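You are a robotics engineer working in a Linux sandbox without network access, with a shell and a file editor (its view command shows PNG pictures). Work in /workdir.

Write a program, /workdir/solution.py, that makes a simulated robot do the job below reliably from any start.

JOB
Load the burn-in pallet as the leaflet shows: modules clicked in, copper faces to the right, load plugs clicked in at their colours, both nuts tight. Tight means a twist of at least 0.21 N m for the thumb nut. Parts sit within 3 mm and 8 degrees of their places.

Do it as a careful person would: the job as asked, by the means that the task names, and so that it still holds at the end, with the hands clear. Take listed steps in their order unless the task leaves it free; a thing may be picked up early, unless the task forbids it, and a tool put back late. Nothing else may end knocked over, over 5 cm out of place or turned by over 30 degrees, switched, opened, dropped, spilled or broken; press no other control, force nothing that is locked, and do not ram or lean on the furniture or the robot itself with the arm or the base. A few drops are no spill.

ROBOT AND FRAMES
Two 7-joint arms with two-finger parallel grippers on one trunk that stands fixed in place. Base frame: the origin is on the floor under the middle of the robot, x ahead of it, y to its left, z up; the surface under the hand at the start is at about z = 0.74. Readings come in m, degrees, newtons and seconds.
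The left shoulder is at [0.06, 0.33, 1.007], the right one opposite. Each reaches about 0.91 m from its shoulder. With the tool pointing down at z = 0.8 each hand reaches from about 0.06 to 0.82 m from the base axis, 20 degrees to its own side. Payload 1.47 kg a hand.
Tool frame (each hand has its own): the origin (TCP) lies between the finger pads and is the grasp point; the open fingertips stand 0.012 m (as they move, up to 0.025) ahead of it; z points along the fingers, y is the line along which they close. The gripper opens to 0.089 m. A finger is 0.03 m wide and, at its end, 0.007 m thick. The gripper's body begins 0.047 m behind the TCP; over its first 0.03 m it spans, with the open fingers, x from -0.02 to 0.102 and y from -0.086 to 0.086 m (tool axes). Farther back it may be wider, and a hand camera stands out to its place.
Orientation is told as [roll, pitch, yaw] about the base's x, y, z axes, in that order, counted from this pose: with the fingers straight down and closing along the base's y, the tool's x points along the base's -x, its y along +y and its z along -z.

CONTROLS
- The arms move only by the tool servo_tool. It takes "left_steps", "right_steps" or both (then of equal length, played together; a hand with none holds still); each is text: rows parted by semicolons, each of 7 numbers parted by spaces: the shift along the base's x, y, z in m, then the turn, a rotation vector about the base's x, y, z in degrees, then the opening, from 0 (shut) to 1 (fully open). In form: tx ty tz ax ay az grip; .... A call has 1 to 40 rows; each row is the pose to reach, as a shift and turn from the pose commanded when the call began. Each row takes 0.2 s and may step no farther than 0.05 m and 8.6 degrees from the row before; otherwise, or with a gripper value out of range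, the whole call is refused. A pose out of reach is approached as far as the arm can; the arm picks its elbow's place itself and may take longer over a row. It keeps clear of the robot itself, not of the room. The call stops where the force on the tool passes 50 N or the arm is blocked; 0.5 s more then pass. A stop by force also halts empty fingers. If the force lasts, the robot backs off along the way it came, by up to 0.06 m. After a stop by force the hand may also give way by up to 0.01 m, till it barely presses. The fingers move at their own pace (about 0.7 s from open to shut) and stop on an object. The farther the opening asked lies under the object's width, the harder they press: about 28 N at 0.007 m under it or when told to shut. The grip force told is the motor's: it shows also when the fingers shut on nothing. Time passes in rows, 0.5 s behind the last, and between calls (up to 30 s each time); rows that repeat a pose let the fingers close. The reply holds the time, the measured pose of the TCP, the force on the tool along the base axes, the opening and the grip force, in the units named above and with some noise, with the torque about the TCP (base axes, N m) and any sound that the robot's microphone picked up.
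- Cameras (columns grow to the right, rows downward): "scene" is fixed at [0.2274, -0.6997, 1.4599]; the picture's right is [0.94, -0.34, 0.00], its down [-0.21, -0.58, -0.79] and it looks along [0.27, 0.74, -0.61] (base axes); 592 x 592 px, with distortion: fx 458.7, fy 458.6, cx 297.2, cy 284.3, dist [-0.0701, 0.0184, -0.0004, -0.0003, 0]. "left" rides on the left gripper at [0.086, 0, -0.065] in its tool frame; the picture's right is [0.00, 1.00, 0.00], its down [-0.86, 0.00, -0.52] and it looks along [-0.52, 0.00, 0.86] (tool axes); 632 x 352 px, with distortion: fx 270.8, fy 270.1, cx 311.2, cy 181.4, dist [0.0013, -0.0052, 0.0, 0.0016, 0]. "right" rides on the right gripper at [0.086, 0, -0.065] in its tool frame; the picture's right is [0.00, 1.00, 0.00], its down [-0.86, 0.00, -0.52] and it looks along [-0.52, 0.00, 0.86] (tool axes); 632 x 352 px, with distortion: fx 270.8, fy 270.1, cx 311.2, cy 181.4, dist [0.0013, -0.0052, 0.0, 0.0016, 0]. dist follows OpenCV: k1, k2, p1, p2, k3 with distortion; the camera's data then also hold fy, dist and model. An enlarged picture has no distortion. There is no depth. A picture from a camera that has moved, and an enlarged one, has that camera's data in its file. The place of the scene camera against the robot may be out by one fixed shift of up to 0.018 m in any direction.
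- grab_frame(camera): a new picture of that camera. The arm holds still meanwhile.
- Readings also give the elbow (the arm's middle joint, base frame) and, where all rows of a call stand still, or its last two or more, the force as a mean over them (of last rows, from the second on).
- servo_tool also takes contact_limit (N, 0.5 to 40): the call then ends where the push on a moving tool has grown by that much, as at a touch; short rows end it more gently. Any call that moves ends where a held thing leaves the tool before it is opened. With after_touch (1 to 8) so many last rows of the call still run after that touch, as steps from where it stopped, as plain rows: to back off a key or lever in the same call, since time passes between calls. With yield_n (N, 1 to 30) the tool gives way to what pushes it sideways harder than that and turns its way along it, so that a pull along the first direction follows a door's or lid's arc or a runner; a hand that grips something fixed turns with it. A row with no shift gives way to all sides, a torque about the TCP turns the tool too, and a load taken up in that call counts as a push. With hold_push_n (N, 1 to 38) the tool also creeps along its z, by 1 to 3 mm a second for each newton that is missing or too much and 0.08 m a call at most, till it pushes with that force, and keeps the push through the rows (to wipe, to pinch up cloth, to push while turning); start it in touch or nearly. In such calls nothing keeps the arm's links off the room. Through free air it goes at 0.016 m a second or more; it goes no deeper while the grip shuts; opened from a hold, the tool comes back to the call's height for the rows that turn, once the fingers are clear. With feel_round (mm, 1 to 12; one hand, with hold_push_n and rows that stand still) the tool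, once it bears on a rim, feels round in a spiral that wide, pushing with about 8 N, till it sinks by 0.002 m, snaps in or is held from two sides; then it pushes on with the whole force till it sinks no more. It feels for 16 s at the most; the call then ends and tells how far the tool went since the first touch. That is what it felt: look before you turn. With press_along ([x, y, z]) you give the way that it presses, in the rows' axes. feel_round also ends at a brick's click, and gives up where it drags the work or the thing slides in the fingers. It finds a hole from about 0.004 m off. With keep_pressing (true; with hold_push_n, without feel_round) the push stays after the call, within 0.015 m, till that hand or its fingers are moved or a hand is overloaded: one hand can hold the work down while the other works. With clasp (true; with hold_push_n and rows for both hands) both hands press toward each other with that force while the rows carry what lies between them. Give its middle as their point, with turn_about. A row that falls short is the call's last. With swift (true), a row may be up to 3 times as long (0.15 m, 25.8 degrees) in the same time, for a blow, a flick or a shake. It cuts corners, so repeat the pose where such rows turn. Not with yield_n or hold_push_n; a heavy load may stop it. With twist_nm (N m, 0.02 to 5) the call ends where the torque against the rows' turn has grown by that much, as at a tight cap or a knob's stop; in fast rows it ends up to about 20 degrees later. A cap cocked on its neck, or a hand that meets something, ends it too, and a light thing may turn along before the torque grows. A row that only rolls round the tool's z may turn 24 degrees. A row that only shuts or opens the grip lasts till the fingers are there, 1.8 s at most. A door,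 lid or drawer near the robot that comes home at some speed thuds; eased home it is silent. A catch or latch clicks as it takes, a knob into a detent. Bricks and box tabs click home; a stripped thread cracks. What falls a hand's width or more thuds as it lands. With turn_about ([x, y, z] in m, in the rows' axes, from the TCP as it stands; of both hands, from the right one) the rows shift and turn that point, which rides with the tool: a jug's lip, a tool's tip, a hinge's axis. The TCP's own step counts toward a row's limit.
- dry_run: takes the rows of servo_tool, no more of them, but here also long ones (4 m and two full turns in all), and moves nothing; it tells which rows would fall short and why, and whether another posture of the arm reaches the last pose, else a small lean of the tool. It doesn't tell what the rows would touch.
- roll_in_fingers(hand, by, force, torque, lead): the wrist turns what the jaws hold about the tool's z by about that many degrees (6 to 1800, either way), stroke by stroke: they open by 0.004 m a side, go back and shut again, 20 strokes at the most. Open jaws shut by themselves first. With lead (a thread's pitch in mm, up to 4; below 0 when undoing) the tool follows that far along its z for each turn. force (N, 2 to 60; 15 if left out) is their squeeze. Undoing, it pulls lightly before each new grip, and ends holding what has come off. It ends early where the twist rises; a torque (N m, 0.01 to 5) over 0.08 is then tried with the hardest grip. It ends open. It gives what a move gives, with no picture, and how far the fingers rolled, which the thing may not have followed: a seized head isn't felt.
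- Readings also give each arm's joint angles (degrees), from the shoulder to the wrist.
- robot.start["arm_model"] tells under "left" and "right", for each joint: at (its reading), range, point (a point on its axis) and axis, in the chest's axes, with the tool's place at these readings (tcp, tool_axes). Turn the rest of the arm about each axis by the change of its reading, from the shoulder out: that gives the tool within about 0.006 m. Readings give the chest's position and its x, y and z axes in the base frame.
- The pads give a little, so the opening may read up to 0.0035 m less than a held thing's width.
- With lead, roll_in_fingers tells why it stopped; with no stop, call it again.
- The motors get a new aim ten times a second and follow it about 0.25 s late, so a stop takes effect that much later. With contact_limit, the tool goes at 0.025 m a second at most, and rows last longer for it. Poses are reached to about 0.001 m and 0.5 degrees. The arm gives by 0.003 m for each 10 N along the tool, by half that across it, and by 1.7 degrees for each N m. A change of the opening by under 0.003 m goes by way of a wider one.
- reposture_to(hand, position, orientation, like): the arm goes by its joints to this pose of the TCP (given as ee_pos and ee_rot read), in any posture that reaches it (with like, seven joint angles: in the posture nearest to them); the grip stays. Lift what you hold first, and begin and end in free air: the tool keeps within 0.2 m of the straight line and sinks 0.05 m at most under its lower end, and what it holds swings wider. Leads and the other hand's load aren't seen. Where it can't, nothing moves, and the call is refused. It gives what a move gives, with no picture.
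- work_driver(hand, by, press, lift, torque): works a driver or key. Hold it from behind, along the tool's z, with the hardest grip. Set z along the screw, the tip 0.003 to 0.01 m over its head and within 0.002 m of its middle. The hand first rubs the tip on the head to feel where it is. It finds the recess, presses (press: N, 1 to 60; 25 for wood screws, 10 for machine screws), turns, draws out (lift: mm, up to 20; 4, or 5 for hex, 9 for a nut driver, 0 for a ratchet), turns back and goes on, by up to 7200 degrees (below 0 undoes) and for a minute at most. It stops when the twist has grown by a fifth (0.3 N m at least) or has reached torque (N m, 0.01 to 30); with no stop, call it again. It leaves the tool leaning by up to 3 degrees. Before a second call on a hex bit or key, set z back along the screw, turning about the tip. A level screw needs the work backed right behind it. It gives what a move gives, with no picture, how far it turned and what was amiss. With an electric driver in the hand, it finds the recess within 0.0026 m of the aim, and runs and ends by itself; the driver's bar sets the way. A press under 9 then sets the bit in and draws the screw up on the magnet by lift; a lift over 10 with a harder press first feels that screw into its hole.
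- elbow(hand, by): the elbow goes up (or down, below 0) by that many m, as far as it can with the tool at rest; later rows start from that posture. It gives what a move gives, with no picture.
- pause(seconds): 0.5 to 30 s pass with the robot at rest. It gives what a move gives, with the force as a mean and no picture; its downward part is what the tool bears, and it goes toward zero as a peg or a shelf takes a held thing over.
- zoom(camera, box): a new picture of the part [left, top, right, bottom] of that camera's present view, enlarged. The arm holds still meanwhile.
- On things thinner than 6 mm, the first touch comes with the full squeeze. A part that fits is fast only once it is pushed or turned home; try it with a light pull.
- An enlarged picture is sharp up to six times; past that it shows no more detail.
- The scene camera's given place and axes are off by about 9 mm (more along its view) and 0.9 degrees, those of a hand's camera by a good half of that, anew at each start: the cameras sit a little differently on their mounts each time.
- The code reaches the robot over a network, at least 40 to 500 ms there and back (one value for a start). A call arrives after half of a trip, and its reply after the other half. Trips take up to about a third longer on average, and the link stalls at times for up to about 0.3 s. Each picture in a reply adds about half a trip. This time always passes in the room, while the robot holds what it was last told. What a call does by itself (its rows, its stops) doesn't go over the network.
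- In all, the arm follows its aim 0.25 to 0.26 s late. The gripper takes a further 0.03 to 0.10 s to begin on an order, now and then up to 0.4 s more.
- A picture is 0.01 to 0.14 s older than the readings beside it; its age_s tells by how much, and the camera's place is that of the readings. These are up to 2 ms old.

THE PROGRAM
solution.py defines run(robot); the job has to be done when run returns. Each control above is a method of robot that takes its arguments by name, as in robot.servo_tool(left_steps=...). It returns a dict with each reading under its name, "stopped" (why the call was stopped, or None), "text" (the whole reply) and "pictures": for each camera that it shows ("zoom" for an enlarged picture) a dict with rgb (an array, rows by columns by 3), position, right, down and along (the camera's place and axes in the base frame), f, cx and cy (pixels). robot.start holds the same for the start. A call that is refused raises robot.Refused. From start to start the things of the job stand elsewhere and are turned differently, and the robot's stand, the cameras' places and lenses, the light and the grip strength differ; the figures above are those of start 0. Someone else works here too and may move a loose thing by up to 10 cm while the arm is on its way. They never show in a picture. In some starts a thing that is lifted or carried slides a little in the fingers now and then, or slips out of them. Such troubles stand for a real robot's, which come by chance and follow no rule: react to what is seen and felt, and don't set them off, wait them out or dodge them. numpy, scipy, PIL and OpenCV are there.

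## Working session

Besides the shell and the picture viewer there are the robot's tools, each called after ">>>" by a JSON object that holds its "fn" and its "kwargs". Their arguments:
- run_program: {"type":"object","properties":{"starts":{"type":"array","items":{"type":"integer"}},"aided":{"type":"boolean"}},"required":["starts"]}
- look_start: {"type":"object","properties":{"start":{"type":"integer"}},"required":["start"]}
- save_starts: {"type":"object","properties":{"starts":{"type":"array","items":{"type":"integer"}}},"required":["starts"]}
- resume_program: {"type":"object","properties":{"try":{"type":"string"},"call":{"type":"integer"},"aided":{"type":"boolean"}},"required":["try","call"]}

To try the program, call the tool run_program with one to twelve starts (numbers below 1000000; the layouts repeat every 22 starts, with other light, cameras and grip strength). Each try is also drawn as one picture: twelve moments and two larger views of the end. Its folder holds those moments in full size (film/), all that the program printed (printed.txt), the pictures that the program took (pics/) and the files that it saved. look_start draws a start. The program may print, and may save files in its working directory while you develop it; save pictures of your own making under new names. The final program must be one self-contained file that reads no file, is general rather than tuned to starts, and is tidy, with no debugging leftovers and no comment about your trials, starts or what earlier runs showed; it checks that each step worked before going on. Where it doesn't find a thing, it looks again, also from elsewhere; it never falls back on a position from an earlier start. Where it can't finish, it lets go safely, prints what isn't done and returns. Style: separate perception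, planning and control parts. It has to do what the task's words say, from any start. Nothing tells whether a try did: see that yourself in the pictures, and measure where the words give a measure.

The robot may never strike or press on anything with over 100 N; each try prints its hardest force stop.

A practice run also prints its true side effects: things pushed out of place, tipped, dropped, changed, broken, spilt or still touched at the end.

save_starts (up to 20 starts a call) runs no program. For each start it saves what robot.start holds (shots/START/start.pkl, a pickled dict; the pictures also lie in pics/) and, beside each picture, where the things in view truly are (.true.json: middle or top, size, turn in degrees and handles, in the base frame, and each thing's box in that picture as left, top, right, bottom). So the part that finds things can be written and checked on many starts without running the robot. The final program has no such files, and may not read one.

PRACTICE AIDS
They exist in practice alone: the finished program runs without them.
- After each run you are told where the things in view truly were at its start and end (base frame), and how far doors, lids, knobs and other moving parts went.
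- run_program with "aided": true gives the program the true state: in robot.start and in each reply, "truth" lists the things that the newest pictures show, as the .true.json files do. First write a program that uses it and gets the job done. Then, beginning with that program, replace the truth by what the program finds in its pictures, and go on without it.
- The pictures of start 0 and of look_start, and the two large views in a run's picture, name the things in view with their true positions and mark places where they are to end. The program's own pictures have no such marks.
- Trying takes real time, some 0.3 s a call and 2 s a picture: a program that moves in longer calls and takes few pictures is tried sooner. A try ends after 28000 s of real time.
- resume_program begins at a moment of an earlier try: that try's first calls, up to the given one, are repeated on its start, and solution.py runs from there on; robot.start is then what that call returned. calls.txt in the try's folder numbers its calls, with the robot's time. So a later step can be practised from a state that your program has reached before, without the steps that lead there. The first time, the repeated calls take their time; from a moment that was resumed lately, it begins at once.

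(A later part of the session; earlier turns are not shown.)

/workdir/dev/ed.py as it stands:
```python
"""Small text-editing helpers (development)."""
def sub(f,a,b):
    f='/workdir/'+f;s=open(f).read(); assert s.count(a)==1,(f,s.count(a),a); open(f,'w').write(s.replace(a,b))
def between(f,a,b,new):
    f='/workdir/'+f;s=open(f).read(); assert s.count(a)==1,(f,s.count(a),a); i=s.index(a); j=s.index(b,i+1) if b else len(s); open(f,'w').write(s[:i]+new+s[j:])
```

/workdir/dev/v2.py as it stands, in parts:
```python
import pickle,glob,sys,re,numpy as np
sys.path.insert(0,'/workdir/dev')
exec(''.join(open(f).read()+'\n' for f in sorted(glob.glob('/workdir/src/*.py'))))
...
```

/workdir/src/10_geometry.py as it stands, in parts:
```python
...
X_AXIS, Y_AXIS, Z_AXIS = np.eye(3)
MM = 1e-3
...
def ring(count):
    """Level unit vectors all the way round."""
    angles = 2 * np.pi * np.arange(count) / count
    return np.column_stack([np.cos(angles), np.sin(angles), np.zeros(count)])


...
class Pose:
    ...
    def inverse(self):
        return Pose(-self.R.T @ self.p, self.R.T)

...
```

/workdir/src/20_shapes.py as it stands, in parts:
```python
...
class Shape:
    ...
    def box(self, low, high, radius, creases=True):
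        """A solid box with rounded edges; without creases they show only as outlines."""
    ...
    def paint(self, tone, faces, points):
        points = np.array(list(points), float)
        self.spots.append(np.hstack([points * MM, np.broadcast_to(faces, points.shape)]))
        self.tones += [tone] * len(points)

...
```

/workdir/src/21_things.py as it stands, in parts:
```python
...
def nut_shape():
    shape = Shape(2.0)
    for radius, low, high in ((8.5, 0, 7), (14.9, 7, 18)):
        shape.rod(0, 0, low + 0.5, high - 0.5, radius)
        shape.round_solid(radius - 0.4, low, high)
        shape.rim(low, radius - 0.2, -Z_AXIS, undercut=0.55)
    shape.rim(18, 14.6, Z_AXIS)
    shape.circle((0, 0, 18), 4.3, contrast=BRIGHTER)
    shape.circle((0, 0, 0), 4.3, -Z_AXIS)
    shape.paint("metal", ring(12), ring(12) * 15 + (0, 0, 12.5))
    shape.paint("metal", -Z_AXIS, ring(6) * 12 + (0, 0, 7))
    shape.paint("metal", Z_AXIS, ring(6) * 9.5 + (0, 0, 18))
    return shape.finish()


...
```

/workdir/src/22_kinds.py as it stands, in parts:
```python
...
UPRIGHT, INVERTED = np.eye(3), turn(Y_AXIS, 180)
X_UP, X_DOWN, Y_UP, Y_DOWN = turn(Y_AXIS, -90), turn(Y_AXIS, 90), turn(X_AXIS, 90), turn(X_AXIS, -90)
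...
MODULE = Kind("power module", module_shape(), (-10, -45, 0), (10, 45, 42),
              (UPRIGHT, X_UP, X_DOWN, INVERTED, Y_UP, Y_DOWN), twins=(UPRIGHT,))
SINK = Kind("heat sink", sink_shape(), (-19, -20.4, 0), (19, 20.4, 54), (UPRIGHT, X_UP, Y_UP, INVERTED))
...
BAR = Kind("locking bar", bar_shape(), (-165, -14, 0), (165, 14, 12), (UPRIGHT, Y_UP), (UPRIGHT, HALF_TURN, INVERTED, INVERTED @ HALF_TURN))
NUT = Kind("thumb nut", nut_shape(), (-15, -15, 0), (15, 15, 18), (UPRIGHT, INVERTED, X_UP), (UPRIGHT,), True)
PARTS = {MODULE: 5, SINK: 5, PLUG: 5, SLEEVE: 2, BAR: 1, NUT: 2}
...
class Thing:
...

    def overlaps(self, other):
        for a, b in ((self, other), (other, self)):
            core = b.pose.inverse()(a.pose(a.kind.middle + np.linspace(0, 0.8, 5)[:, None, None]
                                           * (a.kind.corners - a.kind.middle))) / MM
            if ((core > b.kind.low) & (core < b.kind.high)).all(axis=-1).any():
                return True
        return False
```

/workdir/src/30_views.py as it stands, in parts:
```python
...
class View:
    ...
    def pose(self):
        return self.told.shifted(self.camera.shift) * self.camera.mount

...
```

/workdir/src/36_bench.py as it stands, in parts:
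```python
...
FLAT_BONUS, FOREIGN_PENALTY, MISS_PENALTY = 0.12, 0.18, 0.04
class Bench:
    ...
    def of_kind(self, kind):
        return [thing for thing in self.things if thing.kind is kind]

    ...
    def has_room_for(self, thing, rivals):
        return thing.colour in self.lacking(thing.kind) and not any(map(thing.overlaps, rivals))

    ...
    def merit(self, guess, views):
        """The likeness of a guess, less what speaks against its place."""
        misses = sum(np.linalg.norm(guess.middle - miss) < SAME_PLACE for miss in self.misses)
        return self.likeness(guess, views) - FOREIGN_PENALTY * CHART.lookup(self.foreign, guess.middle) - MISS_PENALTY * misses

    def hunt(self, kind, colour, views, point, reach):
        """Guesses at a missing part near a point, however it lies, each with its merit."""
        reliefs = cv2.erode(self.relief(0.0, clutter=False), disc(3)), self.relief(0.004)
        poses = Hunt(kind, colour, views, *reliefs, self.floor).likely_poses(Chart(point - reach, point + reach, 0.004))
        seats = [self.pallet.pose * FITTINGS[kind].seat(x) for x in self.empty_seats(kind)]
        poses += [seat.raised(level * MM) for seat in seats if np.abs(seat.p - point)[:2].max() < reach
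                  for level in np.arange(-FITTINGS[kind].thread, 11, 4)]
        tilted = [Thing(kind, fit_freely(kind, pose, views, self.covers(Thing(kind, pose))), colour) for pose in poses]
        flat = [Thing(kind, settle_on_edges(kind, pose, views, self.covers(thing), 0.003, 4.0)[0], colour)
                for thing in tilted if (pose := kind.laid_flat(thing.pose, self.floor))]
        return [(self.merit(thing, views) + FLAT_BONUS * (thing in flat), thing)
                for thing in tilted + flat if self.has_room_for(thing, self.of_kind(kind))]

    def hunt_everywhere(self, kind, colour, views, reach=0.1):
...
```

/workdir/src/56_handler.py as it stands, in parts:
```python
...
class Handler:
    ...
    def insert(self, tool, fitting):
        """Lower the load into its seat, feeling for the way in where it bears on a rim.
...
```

```bash
cd /workdir; cp -r src old/src_022b; cat > /tmp/e.py <<'EOF'
import sys; sys.path.insert(0,'/workdir/dev')
from ed import *
sub('src/21_things.py','''    shape.paint("metal", Z_AXIS, ring(6) * 9.5 + (0, 0, 18))
''','')
between('src/22_kinds.py','    def overlaps(self, other):','','''    def overlaps(self, other, share=0.8):
        """Whether the core of one of two things, a share of its size, reaches into the other's box."""
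        for a, b in ((self, other), (other, self)):
            core = b.pose.inverse()(a.pose(a.kind.middle + np.linspace(0, share, 5)[:, None, None]
                                           * (a.kind.corners - a.kind.middle))) / MM
            if ((core > b.kind.low) & (core < b.kind.high)).all(axis=-1).any():
                return True
        return False
''')
sub('src/22_kinds.py','(UPRIGHT, INVERTED, X_UP), (UPRIGHT,), True)','(UPRIGHT, INVERTED, X_UP), (UPRIGHT,), True, 0.56)')
sub('src/36_bench.py','''        return [(self.merit(thing, views) + FLAT_BONUS * (thing in flat), thing)
                for thing in tilted + flat if self.has_room_for(thing, self.of_kind(kind))]
''','''        solid = [other for other in self.things if (kind, other.kind) != (SINK, MODULE)]
        return [(self.merit(thing, views) + FLAT_BONUS * (thing in flat), thing) for thing in tilted + flat
                if self.has_room_for(thing, self.of_kind(kind)) and not any(thing.overlaps(other, 0.5) for other in solid)]
''')
EOF
python3 /tmp/e.py; cd dev; (timeout 560 python3 x1.py 022_start2 > /tmp/x1a.txt 2>&1 &) ; timeout 560 python3 x1.py 022_start3 021_start2 021_start3 > /tmp/x1b.txt 2>&1; cat /tmp/x1a.txt /tmp/x1b.txt | cut -c1-68 | awk '$3=="TRUE" || $(NF-4)>0.5'
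```

```text
022_start2 26 TRUE  [532. 156. 755.] m 0.75 e 0.75 t 1.00 0.71/1.00 
022_start2 26 false [570.  85. 775.] m 0.38 e 0.41 t 0.93 0.42/1.00 
022_start2 28 false [ 652. -123.  777.] m 0.47 e 0.49 t 0.96 0.58/1.
022_start2 28 false [650. -75. 769.] m 0.42 e 0.47 t 0.91 0.61/0.83 
022_start2 29 false [ 612. -254.  806.] m 0.56 e 0.56 t 1.00 0.54/1.
022_start2 29 false [ 646. -260.  749.] m 0.42 e 0.30 t 1.00 0.23/1.
022_start2 30 false [ 576. -130.  772.] m 0.50 e 0.52 t 0.96 0.37/1.
022_start2 30 false [578. -78. 772.] m 0.41 e 0.44 t 0.94 0.41/1.00 
022_start2 32 TRUE  [532. 155. 754.] m 0.73 e 0.73 t 1.00 0.65/1.00 
022_start2 33 false [572.  80. 768.] m 0.47 e 0.47 t 1.00 0.39/1.00 
022_start2 33 false [572.  32. 773.] m 0.42 e 0.45 t 0.93 0.49/1.00 
022_start2 36 false [573. -75. 773.] m 0.50 e 0.50 t 1.00 0.47/1.00 
022_start2 36 false [573. -24. 767.] m 0.49 e 0.49 t 1.00 0.38/1.00 
022_start2 44 false [ 848. -809.  856.] m 0.41 e 0.63 t 0.94 0.68/1.
022_start2 44 false [ 808. -833.  782.] m 0.41 e 0.61 t 0.97 0.59/1.
022_start2 45 false [ 849. -710.  853.] m 0.46 e 0.68 t 0.95 0.67/1.
022_start2 45 false [ 806. -711.  770.] m 0.38 e 0.56 t 1.00 0.58/1.
022_start2 49 false [ 664. -491.  805.] m 0.45 e 0.49 t 0.91 0.55/1.
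022_start2 53 false [ 848. -709.  848.] m 0.43 e 0.61 t 1.00 0.58/1.
022_start2 53 false [ 794. -741.  764.] m 0.37 e 0.37 t 1.00 0.30/1.
022_start2 77 TRUE  [532. 156. 754.] m 0.73 e 0.73 t 1.00 0.70/1.00 
022_start2 78 false [ 859. -331.  805.] m 0.43 e 0.51 t 0.84 0.53/1.
022_start2 79 false [ 430. -112.  807.] m 0.46 e 0.51 t 0.90 0.49/1.
022_start2 81 false [ 861. -327.  807.] m 0.44 e 0.53 t 0.84 0.51/1.
022_start2 83 TRUE  [532. 156. 754.] m 0.77 e 0.77 t 1.00 0.74/1.00 
022_start2 83 false [577.  82. 777.] m 0.35 e 0.38 t 0.93 0.29/1.00 
022_start2 110 false [490.  60. 752.] m 0.72 e 0.72 t 1.00 0.71/1.00
022_start2 110 false [506.  82. 769.] m 0.31 e 0.41 t 0.76 0.46/0.33
022_start2 111 false [656.  31. 772.] m 0.42 e 0.44 t 0.96 0.37/1.00
022_start2 111 false [647.  84. 778.] m 0.42 e 0.48 t 0.87 0.48/1.00
022_start2 112 false [ 520. -269.  806.] m 0.51 e 0.55 t 0.92 0.62/1
022_start2 112 false [ 540. -264.  755.] m 0.47 e 0.36 t 0.96 0.39/0
022_start2 113 false [511. 320. 792.] m 0.35 e 0.38 t 0.92 0.49/1.00
022_start2 114 false [ 517. -278.  806.] m 0.57 e 0.60 t 0.96 0.44/1
022_start2 114 false [ 533. -300.  755.] m 0.42 e 0.31 t 0.97 0.20/1
022_start3 28 false [ 682. -352.  807.] m 0.43 e 0.50 t 0.87 0.54/1.
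022_start3 28 false [ 697. -325.  748.] m 0.41 e 0.41 t 1.00 0.37/1.
022_start3 29 false [444. 419. 755.] m 0.35 e 0.27 t 0.86 0.31/0.73 
022_start3 29 false [413. 404. 789.] m 0.30 e 0.30 t 1.00 0.39/1.00 
022_start3 30 false [ 372. -139.  807.] m 0.48 e 0.54 t 0.89 0.53/0.
022_start3 31 false [ 374. -148.  807.] m 0.48 e 0.54 t 0.90 0.38/0.
022_start3 31 false [ 386. -167.  764.] m 0.34 e 0.40 t 0.84 0.31/0.
022_start3 32 false [654. 377. 791.] m 0.48 e 0.48 t 1.00 0.53/1.00 
022_start3 32 false [664. 399. 755.] m 0.46 e 0.34 t 1.00 0.16/1.00 
022_start3 34 false [529. 342. 791.] m 0.34 e 0.41 t 0.83 0.53/1.00 
022_start3 64 false [344. -41. 806.] m 0.46 e 0.50 t 0.91 0.62/1.00 
022_start3 65 false [ 849. -560.  852.] m 0.47 e 0.65 t 1.00 0.74/1.
022_start3 65 false [ 795. -532.  767.] m 0.40 e 0.40 t 1.00 0.51/1.
022_start3 66 TRUE  [497. -23. 752.] m 0.72 e 0.75 t 0.96 0.79/1.00 
022_start3 66 false [529.  17. 786.] m 0.30 e 0.38 t 0.80 0.48/1.00 
022_start3 68 false [587. 127. 773.] m 0.43 e 0.43 t 1.00 0.41/1.00 
022_start3 68 false [585.  74. 772.] m 0.38 e 0.39 t 0.97 0.40/1.00 
022_start3 71 false [583.  21. 766.] m 0.41 e 0.41 t 1.00 0.32/1.00 
022_start3 71 false [583.  72. 776.] m 0.40 e 0.40 t 1.00 0.43/1.00 
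022_start3 72 false [585. 125. 767.] m 0.38 e 0.38 t 1.00 0.33/1.00 
022_start3 72 false [593. 175. 774.] m 0.38 e 0.41 t 0.92 0.42/1.00 
022_start3 75 false [ 847. -560.  849.] m 0.43 e 0.61 t 1.00 0.62/1.
022_start3 75 false [ 803. -560.  768.] m 0.34 e 0.52 t 1.00 0.41/1.
022_start3 77 false [ 685. -352.  806.] m 0.39 e 0.49 t 0.80 0.48/0.
022_start3 77 false [ 704. -328.  755.] m 0.35 e 0.34 t 0.67 0.32/1.
022_start3 105 TRUE  [497. -23. 753.] m 0.71 e 0.74 t 0.96 0.76/1.00
022_start3 107 false [ 375. -149.  805.] m 0.55 e 0.57 t 0.96 0.62/0
022_start3 115 false [ 844. -560.  848.] m 0.42 e 0.60 t 1.00 0.68/1
022_start3 115 false [ 796. -535.  767.] m 0.40 e 0.40 t 1.00 0.39/1
021_start2 25 false [ 521. -662.  755.] m 0.35 e 0.44 t 0.92 0.44/1.
021_start2 140 false [580.  74. 817.] m 0.50 e 0.52 t 0.97 0.65/1.00
021_start2 140 false [582.  31. 824.] m 0.50 e 0.50 t 1.00 0.50/1.00
021_start2 148 false [116. 318. 748.] m 0.36 e 0.54 t 1.00 0.56/1.00
021_start3 27 false [523. 232. 771.] m 0.33 e 0.36 t 0.91 0.37/1.00 
021_start3 27 false [546. 229. 806.] m 0.32 e 0.32 t 1.00 0.24/1.00 
021_start3 28 false [ 523. -512.  755.] m 0.42 e 0.49 t 0.97 0.44/0.
021_start3 28 false [ 516. -554.  755.] m 0.33 e 0.39 t 1.00 0.23/1.
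021_start3 114 false [ 574. -677.  777.] m 0.31 e 0.49 t 1.00 0.47/1
```

```bash
cd /workdir; grep -n "ODD\|take_in\|MISHAP\|ADVANCE\|Stopped\|Not done" runs/022_start2/log.txt | cut -c1-200; echo; grep -n "ODD\|take_in\|MISHAP\|ADVANCE\|Stopped\|Not done" runs/022_start11/log.txt | cut -c1-200; echo;  grep -n "ODD\|take_in\|MISHAP\|ADVANCE\|Stopped\|Not done" runs/022_start8/log.txt | cut -c1-200
```

```text
55:== ADVANCE sleeve call 46 t 78 real 161 cpu 29
56:== ODD sleeve@P(312.3 210.7 739.7 y0.0 t0.0) edge P(585.7 -196.5 753.7 y27.2 t0.0) up [0. 0. 1.]
112:  = take_in sleeve@P(551.5 -267.1 750.7 y-106.3 t90.0) seated False cpu0.7
113:== ADVANCE sleeve call 78 t 188 real 296 cpu 50
138:== ADVANCE sleeve call 92 t 234 real 361 cpu 52
139:== ODD sleeve@P(551.5 -267.1 750.7 y-106.3 t90.0) edge P(502.6 149.0 753.7 y129.3 t0.0) up [0. 0. 1.]
187:  = take_in sleeve@P(484.3 163.6 750.7 y-69.6 t90.0) seated False cpu0.7
188:== ADVANCE sleeve call 121 t 328 real 498 cpu 80
214:== ADVANCE sleeve call 136 t 391 real 593 cpu 85
215:== ADVANCE locking bar call 136 t 391 real 593 cpu 85
240:== ADVANCE locking bar call 152 t 432 real 638 cpu 88
272:== ADVANCE locking bar call 171 t 466 real 678 cpu 89
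273:== ADVANCE thumb nut call 171 t 466 real 678 cpu 89
274:== ODD thumb nut@P(501.1 -358.3 739.7 y0.0 t0.0) edge P(540.0 148.1 753.7 y179.7 t0.0) up [0. 0. 1.]
333:== ADVANCE thumb nut call 209 t 560 real 792 cpu 112
359:== ADVANCE thumb nut call 225 t 610 real 845 cpu 115
391:== ADVANCE thumb nut call 243 t 794 real 1120 cpu 116
1017:  = take_in thumb nut@P(533.7 147.4 750.4 y39.6 t68.1) seated False cpu1.0
1018:== ADVANCE thumb nut call 604 t 1838 real 2539 cpu 554
1019:== ODD thumb nut@P(533.7 147.4 750.4 y39.6 t68.1) edge P(493.0 60.9 753.7 y-176.9 t0.0) up [0. 0. 1.]
1091:== ADVANCE thumb nut call 651 t 1983 real 2718 cpu 577
1217:  = take_in thumb nut@P(520.6 -285.6 802.0 y-66.4 t63.0) seated False cpu0.6
1218:== ADVANCE thumb nut call 719 t 2177 real 3071 cpu 710
1228:!! MISHAP the thumb nut is not where it was [ 517.3 -278.2  806.1]
1251:== ADVANCE thumb nut call 734 t 2221 real 3117 cpu 713

55:== ADVANCE sleeve call 46 t 90 real 169 cpu 29
56:== ODD sleeve@P(534.5 423.0 739.8 y0.0 t0.0)  P(312.2 205.2 750.8 y-156.7 t90.0) up [1. 0. 0.]
101:  = take_in sleeve@P(316.6 197.4 750.8 y-156.4 t90.0) seated False cpu0.7
102:== ADVANCE sleeve call 74 t 205 real 315 cpu 49
126:== ADVANCE sleeve call 87 t 250 real 372 cpu 53
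127:== ODD sleeve@P(316.6 197.4 750.8 y-156.4 t90.0) edge P(392.4 227.7 753.8 y178.6 t0.0) up [0. 0. 1.]
175:  = take_in sleeve@P(326.6 198.5 750.2 y114.1 t89.9) seated False cpu0.8
176:== ADVANCE sleeve call 117 t 345 real 513 cpu 70
202:== ADVANCE sleeve call 134 t 428 real 634 cpu 97
229:== ADVANCE sleeve call 149 t 468 real 673 cpu 98
230:== ADVANCE locking bar call 149 t 468 real 673 cpu 98
261:== ADVANCE locking bar call 167 t 509 real 715 cpu 100
262:== ADVANCE thumb nut call 167 t 509 real 715 cpu 100
263:== ODD thumb nut@P(746.6 355.2 739.8 y0.0 t0.0) edge P(384.6 257.9 753.8 y-128.0 t0.0) up [0. 0. 1.]
314:== ADVANCE thumb nut call 200 t 610 real 831 cpu 123
338:== ADVANCE thumb nut call 215 t 660 real 887 cpu 125
355:!! MISHAP the thumb nut slipped out of the fingers [442.8  80.3 867.8]
378:  = take_in thumb nut@P(464.3 31.6 757.8 y13.6 t0.0) seated False cpu0.7
398:== ADVANCE thumb nut call 253 t 775 real 1030 cpu 157
422:== ADVANCE thumb nut call 268 t 831 real 1094 cpu 163
437:!! MISHAP the thumb nut slipped out of the fingers [ 301.1 -202.5  884.8]
465:== ADVANCE thumb nut call 292 t 905 real 1194 cpu 176
497:== ADVANCE thumb nut call 310 t 1102 real 1485 cpu 177
1130:!! MISHAP a thumb nut was not found None

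55:== ADVANCE sleeve call 46 t 88 real 153 cpu 29
56:== ODD sleeve@P(579.7 362.4 739.7 y0.0 t0.0) edge P(678.8 -195.7 764.7 y-102.3 t90.0) up [1. 0. 0.]
106:  = take_in sleeve@P(698.2 -135.4 750.7 y85.8 t90.0) seated False cpu0.7
107:== ADVANCE sleeve call 76 t 205 real 297 cpu 49
135:== ADVANCE sleeve call 92 t 265 real 370 cpu 52
172:  = take_in sleeve@P(698.5 -135.2 750.7 y85.5 t90.0) seated False cpu0.7
173:== ADVANCE sleeve call 113 t 358 real 713 cpu 282
201:== ADVANCE sleeve call 128 t 426 real 927 cpu 436
285:  = take_in sleeve@P(698.5 -135.4 750.7 y85.7 t90.0) seated False cpu0.6
286:== ADVANCE sleeve call 162 t 520 real 1128 cpu 537
320:== ADVANCE sleeve call 181 t 605 real 1394 cpu 693
672:  = take_in sleeve@P(693.5 -201.4 750.7 y-94.4 t90.0) seated False cpu0.6
673:== ADVANCE sleeve call 362 t 1170 real 2174 cpu 990
712:  = take_in sleeve@P(698.4 -135.4 750.7 y85.6 t90.0) seated False cpu0.8
713:== ADVANCE sleeve call 384 t 1273 real 2515 cpu 1163
741:  = take_in sleeve@P(693.5 -201.2 750.7 y-94.4 t90.0) seated False cpu0.7
742:== ADVANCE sleeve call 399 t 1342 real 2742 cpu 1321
769:== ADVANCE sleeve call 413 t 1405 real 2975 cpu 1471
855:  = take_in sleeve@P(693.4 -201.1 750.7 y-94.4 t90.0) seated False cpu0.7
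856:== ADVANCE sleeve call 449 t 1503 real 3167 cpu 1560
888:== ADVANCE sleeve call 466 t 1588 real 3388 cpu 1701
974:  = take_in sleeve@P(698.6 -135.5 750.7 y85.6 t90.0) seated False cpu0.7
975:== ADVANCE sleeve call 502 t 1687 real 3579 cpu 1799
1013:== ADVANCE sleeve call 524 t 1785 real 3820 cpu 1953
1366:  = take_in sleeve@P(698.6 -135.6 750.7 y85.5 t90.0) seated False cpu0.7
1367:== ADVANCE sleeve call 705 t 2365 real 4671 cpu 2253
```

```bash
cd /workdir; cat src/56_handler.py
```

```text
# =============================================================================
# Control: handling a part
# =============================================================================

AS_PLANNED = 0.004
SEATED, NEARLY_SEATED = 0.002, 0.012
TIGHTENING_TORQUE, PROOF_TORQUE = 0.3, 0.28


class Handler:
    """Picks parts up, and puts them into their seats or down on the bench."""

    def __init__(self, mover, scout):
        self.mover, self.scout = mover, scout

    @property
    def bench(self):
        return self.mover.bench

    @property
    def arm(self):
        return self.mover.arm

    def run(self, thing, carry, x):
        """Do one carry, toward the seat at x. A reach that fails is noted, so that the next plan tries another."""
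        try:
            pick = self.take_hold(thing, carry)
            if pick:
                self.deliver(thing, pick, carry, x)
        except Mishap:
            self.bench.failed_reaches.append((carry.place if self.mover.load else carry.pick).tool)
            raise

    def deliver(self, thing, pick, carry, x):
        if carry.use == "slide":
            self.slide(carry)
        elif thing.kind is NUT and self.bench.is_in_seat(thing) and self.is_fast():
            self.let_go(pick, self.bench.pallet)
        else:
            self.mover.rise(0.02)
            if carry.use == "fit":
                self.fit(carry.place, x)
            else:
                self.set_down(carry.place)

    def lose(self, thing, what):
        """Give up on where a thing is: it has to be found anew."""
        self.bench.forget(thing)
        self.bench.misses.append(thing.middle)
        raise Mishap(what, thing.middle)

    def take_hold(self, thing, carry):
        """Shut the fingers on a part; returns the stop, or None if the part lies too far from where it was planned for."""
        mover, before = self.mover, thing.pose
        if thing.kind is BAR:
            self.scout.sight(thing, self.scout.look_round(thing.middle, 2))
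        arm = mover.use(carry.hand)
        arm.opening = carry.pick.opening
        mover.hover(carry.pick.moved(thing.pose * before.inverse()).gate, 0.0)
        self.scout.sight(thing, [arm.look()])
        if farthest_move(thing.kind, before, thing.pose) > AS_PLANNED:
            return None
        pick = carry.pick.moved(thing.pose * before.inverse())
        if not mover.reach_in(pick):
            mover.withdraw(pick)
            self.lose(thing, f"the hand met something on its way to the {thing}")
        arm.set_fingers(0.0)
        view = arm.look()
        if abs(arm.width - carry.width) > 0.003:
            mover.withdraw(pick)
            self.lose(thing, f"the fingers missed the {thing}")
        held = squared_by_pads(carry.grasp.inverse(), view.tool.inverse() * pick.part)
        thing.holder, mover.load = None, Load(thing, arm.width, held, learn_looks(thing.kind, held, view))
        return pick

    def look_at_load(self):
        """Take a picture, and note how the load has slid in the fingers; returns the picture."""
        load, view = self.mover.load, self.arm.look()
        load.held = pose_in_fingers(load.looks, load.held, view)
        self.mover.check_load()
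        return view

    def line_up(self, stop, x=None):
        """Hover over a stop, on the bench or in the seat at x; returns it as load and pallet now are."""
        mover, load, pallet = self.mover, self.mover.load, self.bench.pallet
        kind = load.thing.kind
        height = HOVER if x is None else (FITTINGS[kind].entry + 10) * MM
        for _ in range(5):
            before = pallet.pose
            mover.hover(stop.tool, height)
            view = self.look_at_load()
            if x is not None and not self.bench.follow_pallet([view]):
                self.scout.find_pallet()
                mover.hover(stop.tool, height)
            part = pallet.pose * before.inverse() * stop.part
            tool = part * load.held.inverse()
            if farthest_move(kind, stop.tool * load.held, part) < AS_PLANNED and tool.gap(stop.tool)[1] < 3:
                return Stop(part, tool, stop.opening, stop.way_out)
            planner = Planner(self.bench, load.thing)
            site = planner.site(part) if x is None else planner.seat(x)
            stop = site.stop_for(self.arm.hand, load.held.inverse(), load.width)
            if not stop:
                break
        raise Mishap(f"the {load.thing} cannot be put down as it is held", load.thing.middle)

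    def let_go(self, stop, holder=None):
        thing = self.mover.load.thing
        thing.pose, thing.holder = stop.part, holder
        self.mover.withdraw(stop)

    def lower(self, tool, levels):
        """Lower the load over a tool pose through some levels, until it touches; returns how far above the pose it stops."""
        arm = self.arm
        start = arm.target.p[2] - tool.p[2]
        arm.creep([tool.raised(level) for level in (start, *(level for level in levels if level < start))])
        self.mover.check_load()
        return arm.pose.p[2] - tool.p[2]

    def set_down(self, stop):
        thing, stop = self.mover.load.thing, self.line_up(stop)
        if self.lower(stop.tool, FINE * np.arange(3, -10, -1)) > NEARLY_SEATED:
            self.mover.rise(HOVER)
            raise Mishap(f"the {thing} met something on its way down", stop.part.p)
        self.let_go(stop)

    def slide(self, carry):
        arm, thing = self.arm, self.mover.load.thing
        start, shift = arm.target, carry.place.part.p - carry.pick.part.p
        arm.creep([start.raised(0.001), start.raised(0.001).shifted(shift), start.shifted(shift)], force=8.0)
        self.let_go(replace(carry.place, part=thing.pose.shifted((arm.target.p - start.p) * (1, 1, 0))))

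    def fit(self, stop, x):
        """Put the load into the seat at x, and see that it is there."""
        thing = self.mover.load.thing
        fitting = FITTINGS[thing.kind]
        for _ in range(3):
            stop = self.line_up(stop, x)
            left = self.insert(stop.tool, fitting)
            if left < min(NEARLY_SEATED, fitting.entry * MM / 2):
                break
            self.mover.rise(fitting.entry * MM)
        else:
            raise Mishap(f"the {thing} does not go in", thing.middle)
        if fitting.clicks:
            self.arm.bear_down()
        is_home = self.screw_on() if fitting.thread else left < SEATED
        self.let_go(replace(stop, part=stop.part.raised(-fitting.thread * MM)), self.bench.pallet)
        if not (is_home and (fitting.clicks or self.scout.sees(thing))):
            self.lose(thing, f"the {thing} is not in its seat")

    def insert(self, tool, fitting):
        """Lower the load into its seat, feeling for the way in where it bears on a rim.

        Returns how far it stays above the seat: nothing once it has clicked, and all the way if it should have.
        """
        arm, clicks, entry = self.arm, self.arm.clicks, fitting.entry * MM
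        steps = FINE * np.arange(3, -5, -1)
        levels = [*(level for level in entry + steps[:6] if level > steps[0]), *steps]
        left = self.lower(tool, levels)
        for _ in range(3):
            if arm.clicks > clicks or left < SEATED:
                break
            arm.feel_round(fitting.push)
            self.mover.check_load()
            before, left = left, arm.pose.p[2] - tool.p[2]
            if arm.clicks <= clicks and left > SEATED:
                left = self.lower(arm.target.raised(-left), levels)
            if left > before - 0.001:
                break
        if not fitting.clicks:
            return left
        if arm.clicks <= clicks and left < SEATED:
            arm.push(fitting.push)
        return 0.0 if arm.clicks > clicks else entry

    def is_fast(self):
        """Try the load with a light pull."""
        start = self.arm.target
        held_back = not self.arm.creep([start.raised(0.001 * k) for k in range(1, 7)], force=2.5)
        self.arm.creep([start])
        return held_back

    def run_down(self, degrees):
        """Turn the nut between the fingers by so much at most; returns how far until it got tight, or None."""
        turned = 0.0
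        while degrees - turned > 30:
            rolled, tight = self.arm.roll(min(degrees - turned, 1800), TIGHTENING_TORQUE)
            turned += max(rolled, 90)
            if tight:
                return turned
        return None

    def screw_on(self):
        """Screw the load down its stud; True if it got tight there. A nut that binds on the way is taken off again."""
        thread, nut = 360 * FITTINGS[NUT].thread / THREAD_PITCH, self.mover.load.thing
        turned = self.run_down(thread + 720)
        if turned and turned < thread / 2:
            self.arm.roll(-turned - 540, 2 * TIGHTENING_TORQUE)
            self.arm.set_fingers(0.0)
            if not self.is_fast():
                self.mover.rise(HOVER)
                raise Mishap(f"the {nut} binds on its thread", nut.middle)
            return False
        return turned is not None

    def prove_tight(self):
        """Turn the nut between the fingers until it stands the proof torque; True if it does."""
        return self.arm.twist(PROOF_TORQUE) or (self.run_down(1440) is not None and self.arm.twist(PROOF_TORQUE))

    def push_home(self, fitting):
        """Push the part between the fingers down; True if it clicks."""
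        arm, clicks = self.arm, self.arm.clicks
        arm.set_fingers(0.0)
        arm.push(fitting.push)
        arm.bear_down()
        return arm.clicks > clicks

    def secure(self, thing):
        """Take hold of a seated part again, and turn it tight or push it home; True if that worked."""
        carry, pallet = Planner(self.bench, thing).revisit(), self.bench.pallet
        if not carry:
            return False
        before, arm = pallet.pose, self.mover.use(carry.hand)
        arm.opening = carry.pick.opening
        self.mover.hover(carry.pick.tool)
        if not self.bench.follow_pallet([arm.look()]):
            self.scout.find_pallet()
            return False
        stop = carry.pick.moved(pallet.pose * before.inverse())
        done = self.mover.reach_in(stop) and (self.prove_tight() if thing.kind is NUT else self.push_home(FITTINGS[thing.kind]))
        self.mover.withdraw(stop)
        self.bench.failed_reaches += [stop.tool] * (not done)
        return done

    def free_hand(self):
        """Put whatever is held down, on the bare bench if it can be, and forget it; returns where it was left."""
        mover, load = self.mover, self.mover.load
        if not load:
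            return []
        for _ in range(3):
            stop = mover.load and Planner(self.bench, load.thing).set_down(self.arm.hand, load.held.inverse(), load.width)
            if stop:
                try:
                    self.set_down(stop)
                except Mishap:
                    self.bench.failed_reaches.append(stop.tool)
        if mover.load:
            self.arm.creep([self.arm.target.raised(self.bench.floor - self.arm.target.p[2])])
            self.let_go(Stop(self.arm.pose * load.held, self.arm.pose, load.width + 0.01, HOVER * Z_AXIS))
        self.bench.forget(load.thing)
        return [load.thing.middle]
```

```bash
cd /workdir; cat src/42_grasps.py src/44_plans.py
```

```text
# =============================================================================
# Planning: grasps
# =============================================================================

GRIPPER_BODY = np.array([((-22, -53, -80), (31, 53, -45)), ((-38, -55, -170), (38, 55, -80)),
                         ((78, -14, -100), (100, 14, -66)), ((95, -14, -95), (108, 14, -76)),
                         ((31, -14, -125), (90, 14, -88)), ((-57, -30, -118), (-33, 30, -82)),
                         ((-38, -38, -230), (38, 38, -170))]) * MM
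WRIST_SWEEP = 0.131
PAD_HALF_WIDTH, PAD_LENGTH, OVER_BENCH = 15.5, 26.0, 2.5


@dataclass(frozen=True)
class Pinch:
    """Where the fingers may pinch a part: the closing axis; the box between the pads (mm); whether the
    hold is good for putting the part in, only for carrying it, or only for sliding it over the bench;
    and the axes that may be upright when it is picked up or put down."""
    axis: int
    low: tuple
    high: tuple
    use: str = "fit"
    uprights: tuple = (0, 1, 2)


PINCHES = {
    MODULE: (Pinch(0, (-10, -22, 4), (10, 22, 42)), Pinch(2, (-10, -22, 0), (10, 22, 42), "carry")),
    SINK: (Pinch(1, (-19, -20.4, 34), (19, 20.4, 54)), Pinch(0, (-19, -20, 20), (19, 20, 54), "carry")),
    PLUG: (Pinch(0, (-16, -8, 0), (16, 8, 28)), Pinch(1, (-16, -8, 0), (16, 8, 28)),
           *(Pinch(2, (x - 4, -2, -14), (x + 4, 2, 28), "carry", (1,)) for x in PIN_X)),
    SLEEVE: (Pinch(1, (-3, -11, 0), (3, 11, 66)),),
    BAR: tuple(Pinch(1, (x - 22, -14, 0), (x + 22, 14, 12), "slide" if x else "fit") for x in range(-140, 141, 70)),
    NUT: (Pinch(1, (-3, -15, 2), (3, 15, 18)),),
}


def shell(boxes, spacing):
    """Points all over the faces of boxes."""
    faces = []
    for low, high in boxes:
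        ticks = [np.linspace(a, b, int(np.ceil((b - a) / spacing)) + 1) for a, b in zip(low, high)]
        points = np.stack(np.meshgrid(*ticks), axis=-1).reshape(-1, 3)
        faces.append(points[((points == low) | (points == high)).any(axis=1)])
    return np.vstack(faces)


@lru_cache
def body_points():
    wrist = [ring(60) * radius - z * Z_AXIS for radius, z in ((0.09, 0.19), (0.12, 0.215), (WRIST_SWEEP, 0.25))]
    return np.vstack([shell(GRIPPER_BODY[[0, 2, 3]], 0.009), shell(GRIPPER_BODY[[1, 4, 5, 6]], 0.016), *wrist])


@lru_cache
def part_points(kind):
    return shell([np.array([kind.low, kind.high]) * MM], 0.01)


@lru_cache(maxsize=64)
def hand_points(opening, width):
    """The surface of a hand whose fingers shut from an opening to a width, in the tool frame."""
    pads = finger_boxes(width)
    return np.vstack([body_points(), shell(finger_boxes(opening), 0.008), shell(pads[[0, len(pads) // 2]], 0.008)])


@dataclass(eq=False)
class Grip:
    """One way of turning the hand to a part, with all the bites that it can take there, the best first."""
    R: np.ndarray
    bites: np.ndarray
    costs: np.ndarray
    width: float
    use: str = "fit"

    def grasp(self, bite=0):
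        """The tool's pose in the part's frame."""
        return Pose(self.bites[bite], self.R)


def rate_bites(kind, pinch, R):
    """Places for the fingertips (mm) that leave room for whatever the part rests on: how much of the part
    the pads cover there, and what pinching it off centre costs."""
    middle = np.add(pinch.low, pinch.high) / 2
    ticks = [[middle[k]] if k == pinch.axis else np.arange(pinch.low[k] + 0.5, pinch.high[k]) for k in range(3)]
    face = np.array(list(grid(*ticks))) - middle
    local = face @ R
    tips = np.array(list(grid(np.arange(-22, 23, 2.0), [0], local[:, 2].min() + np.arange(4, 38, 1 + len(face) // 900))))
    reach = middle + tips @ R.T + PAD_HALF_WIDTH * np.abs(R[:, 0]) * np.sign(R[:, 2])
    bounds = np.where(R[:, 2] > 0, kind.high, (*kind.low[:2], pinch.low[2]))
    inside = ((bounds - reach) * np.sign(R[:, 2]) > OVER_BENCH) | (np.abs(R[:, 2]) < 0.3)
    tips = tips[inside[:, pinch.uprights].all(axis=1)]
    behind = tips[:, None, 2] - local[:, 2]
    covered = (np.abs(local[:, 0] - tips[:, None, 0]) < PAD_HALF_WIDTH - 1) & (behind > 0) & (behind < PAD_LENGTH)
    cover = covered.sum(axis=1)
    centres = covered @ face / np.maximum(cover, 1)[:, None]
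    lever, aside = np.linalg.norm(centres[:, :2], axis=1), centres @ R[:, 0] - tips[:, 0]
    return middle + tips @ R.T, cover, (lever / 4) ** 2 + (aside / 10) ** 2 + 0.01 * (tips[:, 2] - local[:, 2].min())


@lru_cache
def grips_of(kind):
    """All the grips on a kind of part, ten degrees apart."""
    grips = []
    for pinch in PINCHES[kind]:
        width, turns = (pinch.high[pinch.axis] - pinch.low[pinch.axis]) * MM, []
        for side, angle in grid(SIDES, range(0, 360, 10)):
            closing = side * np.eye(3)[pinch.axis]
            approach = turn(closing, angle) @ (X_AXIS if pinch.axis == 2 else -Z_AXIS)
            turns.append(np.column_stack([np.cross(closing, approach), closing, approach]))
        rated = [rate_bites(kind, pinch, R) for R in turns]
        most = max(cover.max(initial=0) for _, cover, _ in rated)
        for R, (tips, cover, costs) in zip(turns, rated):
            costs = costs + 3 * (1 - cover / most) ** 2 + (pinch.use != "fit")
            order = np.flatnonzero((cover > 0.2 * most) & (costs < 5))
            order = order[np.argsort(costs[order])]
            order = np.hstack([order[:20], order[20::1 + len(order) // 25]])
            bites = tips[order] * MM - fingertip(width) * R[:, 2]
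            body = (body_points() @ R.T + bites[:, None]) / MM
            free = ~((body > np.subtract(kind.low, 8)) & (body < np.add(kind.high, 8))).all(axis=2).any(axis=1)
            if free.any():
                grips.append(Grip(R, bites[free], costs[order][free], width, pinch.use))
    return grips
# =============================================================================
# Planning: carrying a part from place to place
# =============================================================================

# The gap between open pad and part, the margin kept from everything else, and the cost of making do with them.
CLEARANCES = ((0.008, 0.005, 0.0), (0.005, 0.004, 0.5), (0.003, 0.002, 1.5))
HOVER = 0.03
LEANS = (0, -7, 7, -14, 14)
HANDY_SPOT = np.array([0.42, 0.0])
RELAY_COST, FAILURE_COST = 5.0, 2.5


@dataclass
class Stop:
    """One end of a carry: the poses of part and tool, how wide the fingers open there, and the shift that
    draws them off the part."""
    part: Pose
    tool: Pose
    opening: float
    way_out: np.ndarray

    @property
    def gate(self):
        return self.tool.shifted(self.way_out)

    def moved(self, change):
        return Stop(change * self.part, change * self.tool, self.opening, change.R @ self.way_out)


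@dataclass
class Carry:
    hand: str
    grasp: Pose
    width: float
    pick: Stop
    place: Stop
    cost: float
    use: str


def tilt_of(R):
    return np.degrees(np.arccos(np.clip(-R[2, 2], -1, 1)))


def sinking(points, relief, floor, level=0.9 * OVER_BENCH * MM):
    """How deep the deepest of some points lies in a relief that is nowhere lower than a level."""
    return (np.maximum(FINE_CHART.lookup(relief, points), level) + floor - points[..., 2]).max(axis=-1)


def count_near(poses, others):
    """For each pose, how many of some others lie near it."""
    p, R = np.array([pose.p for pose in poses]), np.array([pose.R for pose in poses])
    return sum((np.linalg.norm(p - other.p, axis=1) < 0.03) & ((R * other.R).sum(axis=(1, 2)) > 2.7) for other in others)


class Site:
    """A place for a part, and what it costs to hold the part there with each grip.

    The fingers may close along a line that slopes by the sine skew at most. Tool poses near those of
    reaches that have failed cost more.
    """

    def __init__(self, kind, pose, reliefs, bench, fitting=None, leans=(0,), skew=0.2):
        self.kind, self.pose, self.reliefs, self.bench, self.fitting, self.skew = kind, pose, reliefs, bench, fitting, skew
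        self.ways = list(grid(kind.twin_poses(pose) if kind.is_round or fitting else [pose], leans))
        self.grips, self._levels = grips_of(kind), {}

    def tool(self, way, grasp):
        """The tool's pose for a grasp, leaning sideways about the fingertips if that way does."""
        pose, lean = self.ways[way]
        tool = pose * grasp
        return tool.turned(turn(np.cross(tool.R[:, 1], Z_AXIS), lean), tool(0.018 * Z_AXIS)) if lean else tool

    def opening(self, way, width, level):
        return width + 2 * CLEARANCES[level][0] + 0.0005 * abs(self.ways[way][1])

    def way_out(self, way, grip):
        """The shift that draws the open fingers off the part, as steeply as the faces between them allow."""
        pose = self.ways[way][0]
        closing = pose.R @ grip.R[:, 1]
        if abs(closing[2]) < 0.15:
            return HOVER * Z_AXIS
        along = unit(Z_AXIS - closing[2] * closing)
        depth = (pose(self.kind.corners) @ along).max() - (pose(grip.bites) @ along).min()
        return along * np.clip(depth + 0.035, HOVER, 0.08)

    def rate(self, grasps):
        """For each hand, way and grasp the cost of strain and tilt."""
        most, easy = (self.fitting.tilt + 3, 0.7 * self.fitting.tilt + 3) if self.fitting else (72, 50)
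        upward = np.array([pose.R[2] for pose, _ in self.ways])
        skews = np.abs(upward @ np.array([grasp.R[:, 1] for grasp in grasps]).T)
        tilts = np.degrees(np.arccos(np.clip(-upward @ np.array([grasp.R[:, 2] for grasp in grasps]).T, -1, 1)))
        chosen = np.argwhere((skews < self.skew) & (tilts < most))
        tools = [self.tool(way, grasps[index]) for way, index in chosen]
        extra = (tilts / easy) ** 2 + (skews / 0.35) ** 2 + np.array([(lean / 8) ** 2 for _, lean in self.ways])[:, None]
        rise = HOVER + (self.fitting.entry * MM if self.fitting else HOVER)
        costs = {hand: np.full(tilts.shape, np.inf) for hand in SHOULDER}
        for hand in SHOULDER if tools else ():
            strain = best_postures(hand, [tool.raised(rise) for tool in tools])[1]
            strain = np.where(strain < (2.0 if self.fitting else 4.0), strain, np.inf)
            costs[hand][tuple(chosen.T)] = strain + FAILURE_COST * count_near(tools, self.bench.failed_reaches)
        return {hand: cost + extra for hand, cost in costs.items()}

    @cached_property
    def strains(self):
        return self.rate([grip.grasp() for grip in self.grips])

    def levels(self, way, grip):
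        """For each bite the widest of the clearances that leaves the hand room."""
        if (way, grip) not in self._levels:
            tool = self.tool(way, grip.grasp())
            shifts = (grip.bites - grip.bites[0]) @ (tool.R @ grip.R.T).T
            levels, way_out = np.full(len(shifts), len(CLEARANCES)), self.way_out(way, grip)
            for level in reversed(range(len(CLEARANCES))):
                points = tool(hand_points(self.opening(way, grip.width, level), grip.width))
                if way_out[:2].any():
                    points = np.vstack([points + share * way_out for share in (0, 0.15, 0.4, 1)])
                left = levels == level + 1
                levels[left] -= sinking(points + shifts[left, None], self.reliefs[level], self.bench.floor) < 0
            self._levels[way, grip] = levels
        return self._levels[way, grip]

    def options(self, grip, strains):
        """For each bite of a grip the least cost, and the way that gives it."""
        penalties = np.array([cost for _, _, cost in CLEARANCES] + [np.inf])
        costs = np.full((len(self.ways), len(grip.bites)), np.inf)
        for way in np.argsort(strains)[:14]:
            if strains[way] + grip.costs[0] < (costs + grip.costs).min() + 0.5:
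                costs[way] = strains[way] + penalties[self.levels(way, grip)]
        return costs.min(axis=0), costs.argmin(axis=0)

    def stop(self, way, grip, bite):
        opening = self.opening(way, grip.width, self.levels(way, grip)[bite])
        return Stop(self.ways[way][0], self.tool(way, grip.grasp(bite)), opening, self.way_out(way, grip))

    def stop_for(self, hand, grasp, width):
        """The best stop for a part that is already held, or None."""
        grip = Grip(grasp.R, grasp.p[None], np.zeros(1), width)
        costs, ways = self.options(grip, self.rate([grasp])[hand][:, 0])
        return self.stop(ways[0], grip, 0) if np.isfinite(costs[0]) else None


def carry_bounds(start, end):
    """The least that each hand and grip could cost between two sites, in rising order."""
    uses = ("fit",) if end.fitting else ("fit", "carry")
    own = np.array([grip.costs[0] if grip.use in uses else np.inf for grip in start.grips])
    bounds = {hand: own + start.strains[hand].min(axis=0) + end.strains[hand].min(axis=0) for hand in SHOULDER}
    return sorted((bound[index], hand, index) for hand, bound in bounds.items() for index in np.flatnonzero(bound < np.inf))


def plan_carry(start, end, limit=np.inf):
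    """The cheapest carry between two sites that costs less than a limit, or None."""
    best = None
    for bound, hand, index in carry_bounds(start, end):
        if bound >= limit:
            break
        grip = start.grips[index]
        (picks, pick_ways), (places, place_ways) = (site.options(grip, site.strains[hand][:, index]) for site in (start, end))
        costs = grip.costs + picks + places
        bite = costs.argmin()
        if costs[bite] < limit:
            limit = costs[bite]
            stops = start.stop(pick_ways[bite], grip, bite), end.stop(place_ways[bite], grip, bite)
            best = Carry(hand, grip.grasp(bite), grip.width, *stops, limit, "fit" if end.fitting else "carry")
    return best


def turns_to_go(kind, R):
    """How many quarter turns in the fingers it takes to stand a part upright."""
    if any((R @ twin)[2, 2] > 0.5 for twin in kind.twins):
        return 0
    level_pinch = kind.is_round or any(pinch.axis != 2 and abs(R[2, pinch.axis]) < 0.5 for pinch in PINCHES[kind])
    return 1 if abs(R[2, 2]) < 0.5 and level_pinch else 2


class Planner:
    """Plans for one part, among all else that is on the bench."""

    def __init__(self, bench, thing):
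        self.bench, self.thing, self.kind = bench, thing, thing.kind
        self.reliefs = [bench.relief(margin, without=[thing]) for _, margin, _ in CLEARANCES]

    def site(self, pose, **options):
        return Site(self.kind, pose, self.reliefs, self.bench, **options)

    def start(self, leans=LEANS):
        """The site where the part lies now."""
        return self.site(self.thing.pose, leans=leans, skew=0.2 if self.kind.is_round else 0.75)

    def seat(self, x):
        fitting = FITTINGS[self.kind]
        return self.site(self.bench.pallet.pose * fitting.seat(x), fitting=fitting)

    def spare_sites(self, near, rests):
        """Sites on the bare bench, spread out round a point, where the part can be set down."""
        room, points = self.bench.free_spots(without=[self.thing]), CHART.points()
        merit = np.minimum(room, 0.08) - 0.12 * np.linalg.norm(points - near[:2], axis=2)
        merit[(room < 0.04) | (points[..., 0] < 0.3) | (points[..., 0] > 0.68)] = -np.inf
        outline = part_points(self.kind)
        for _ in range(7):
            spot = points[np.unravel_index(merit.argmax(), merit.shape)]
            merit[np.linalg.norm(points - spot, axis=2) < 0.12] = -np.inf
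            for rest in rests:
                for yaw in range(0, 360, 360 if self.kind.is_round and abs(rest[2, 2]) > 0.5 else 30):
                    pose = self.kind.resting(rest, *spot, self.bench.floor, yaw)
                    if CHART.lookup(room, pose(outline)).min() > 0.02:
                        yield self.site(pose)

    def direct(self, x, limit=np.inf):
        return plan_carry(self.start(leans=[0]), self.seat(x), limit)

    def relay(self, x, limit=np.inf):
        """The first leg of the cheapest way to a seat over a spare site, at the cost of both legs; or None."""
        if limit < RELAY_COST + 4:
            return None
        start, end, best = self.start(), self.seat(x), None
        rests = self.kind.rests if turns_to_go(self.kind, self.thing.pose.R) > 1 else self.kind.rests[:1]
        sites = self.spare_sites((self.thing.middle[:2] + end.pose.p[:2] + 2 * HANDY_SPOT) / 4, rests)
        bounds = [(site, carry_bounds(start, site), carry_bounds(site, end)) for site in sites]
        bounds = [(first[0][0] + second[0][0], first[0][0], site) for site, first, second in bounds if first and second]
        for bound, first_bound, site in sorted(bounds, key=lambda entry: entry[0])[:25]:
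            second = plan_carry(site, end, limit - RELAY_COST - first_bound) if bound + RELAY_COST < limit else None
            first = second and plan_carry(start, site, limit - RELAY_COST - second.cost)
            if first:
                first.cost += second.cost + RELAY_COST
                best, limit = first, first.cost - 0.3
        return best

    def slide(self, x, limit=np.inf):
        """The cheapest way to pull the part over the bench to where it can be lifted into a seat; or None."""
        if limit < RELAY_COST or all(grip.use != "slide" for grip in grips_of(self.kind)):
            return None
        start, end, best = self.start(), self.seat(x), None
        room = self.bench.free_spots(without=[self.thing])
        outline = self.thing.pose(part_points(self.kind))
        least_room = min(CHART.lookup(room, outline).min(), 0.012)
        pulls = [(strains[way, index] + start.grips[index].costs[0], hand, way, start.grips[index])
                 for hand, strains in start.strains.items() for way, index in np.argwhere(strains < np.inf)]
        pulls = [pull for pull in sorted(pulls, key=lambda pull: pull[0]) if start.levels(*pull[2:])[0] < len(CLEARANCES)]
        for shift in map(np.array, grid(np.arange(-0.09, 0.02, 0.015), np.arange(-0.12, 0.121, 0.04), [0])):
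            if not pulls or CHART.lookup(room, outline + np.linspace(0, 1, 12)[:, None, None] * shift).min() < least_room:
                continue
            own = RELAY_COST - 2 + 5 * np.linalg.norm(shift)
            site = self.site(self.thing.pose.shifted(shift), leans=LEANS)
            for cost, hand, way, grip in pulls[:4]:
                if site.levels(way, grip)[0] < len(CLEARANCES):
                    second = plan_carry(self.site(site.pose), end, limit - cost - own)
                    if second:
                        limit = cost + own + second.cost
                        stops = start.stop(way, grip, 0), site.stop(way, grip, 0)
                        best = Carry(hand, grip.grasp(), grip.width, *stops, limit, "slide")
                    break
        return best

    def improvement(self, x, limit):
        """As a last resort, a carry that leaves the part handier and nearer to upright; or None."""
        if limit < np.inf:
            return None
        start, now = self.start(), turns_to_go(self.kind, self.thing.pose.R)
        for turns in range(now + 1):
            rests = [rest for rest in self.kind.rests if turns_to_go(self.kind, rest) == turns]
            best = None
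            for site in itertools.islice(self.spare_sites(HANDY_SPOT, rests), 60):
                best = plan_carry(start, site, best.cost - 0.3 if best else np.inf) or best
            if best:
                return best
        return None

    def set_down(self, hand, grasp, width):
        """A stop on the bare bench for the part as it is held now, or None. If need be, it is left to tip over."""
        for rest in (*self.kind.rests, self.thing.pose.R):
            for site in self.spare_sites((self.thing.middle[:2] + HANDY_SPOT) / 2, [rest]):
                stop = site.stop_for(hand, grasp, width)
                if stop:
                    return stop
        return None

    def revisit(self):
        """A way to take hold of a part again in its seat, or None."""
        site = self.site(self.thing.pose, fitting=FITTINGS[self.kind])
        return plan_carry(site, site)


def plan_next(bench, things, x):
    """Which of some parts to take next toward a seat, and its carry; or None."""
    planners = [Planner(bench, thing) for thing in sorted(things, key=lambda thing: np.linalg.norm(thing.middle[:2] - HANDY_SPOT))]
    chosen, best = None, None
    for method in (Planner.direct, Planner.slide, Planner.relay, Planner.improvement):
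        for planner in planners if not best or method is Planner.direct else [chosen]:
            carry = method(planner, x, best.cost if best else np.inf)
            if carry:
                chosen, best = planner, carry
    return best and (chosen.thing, best)


def next_seat(bench, kind):
    """The seat to fill next, and the colour of its part if that has one. Far seats come first."""
    empty = bench.empty_seats(kind)
    if kind is PLUG:
        return next((bench.sockets[colour], colour) for colour in COLOURS if bench.sockets[colour] in empty)
    supply = np.mean([thing.middle for thing in bench.loose(kind)] or [bench.pallet.middle], axis=0)
    return max(empty, key=lambda x: np.linalg.norm(bench.pallet.pose(FITTINGS[kind].seat(x).p) - supply)), ""
```

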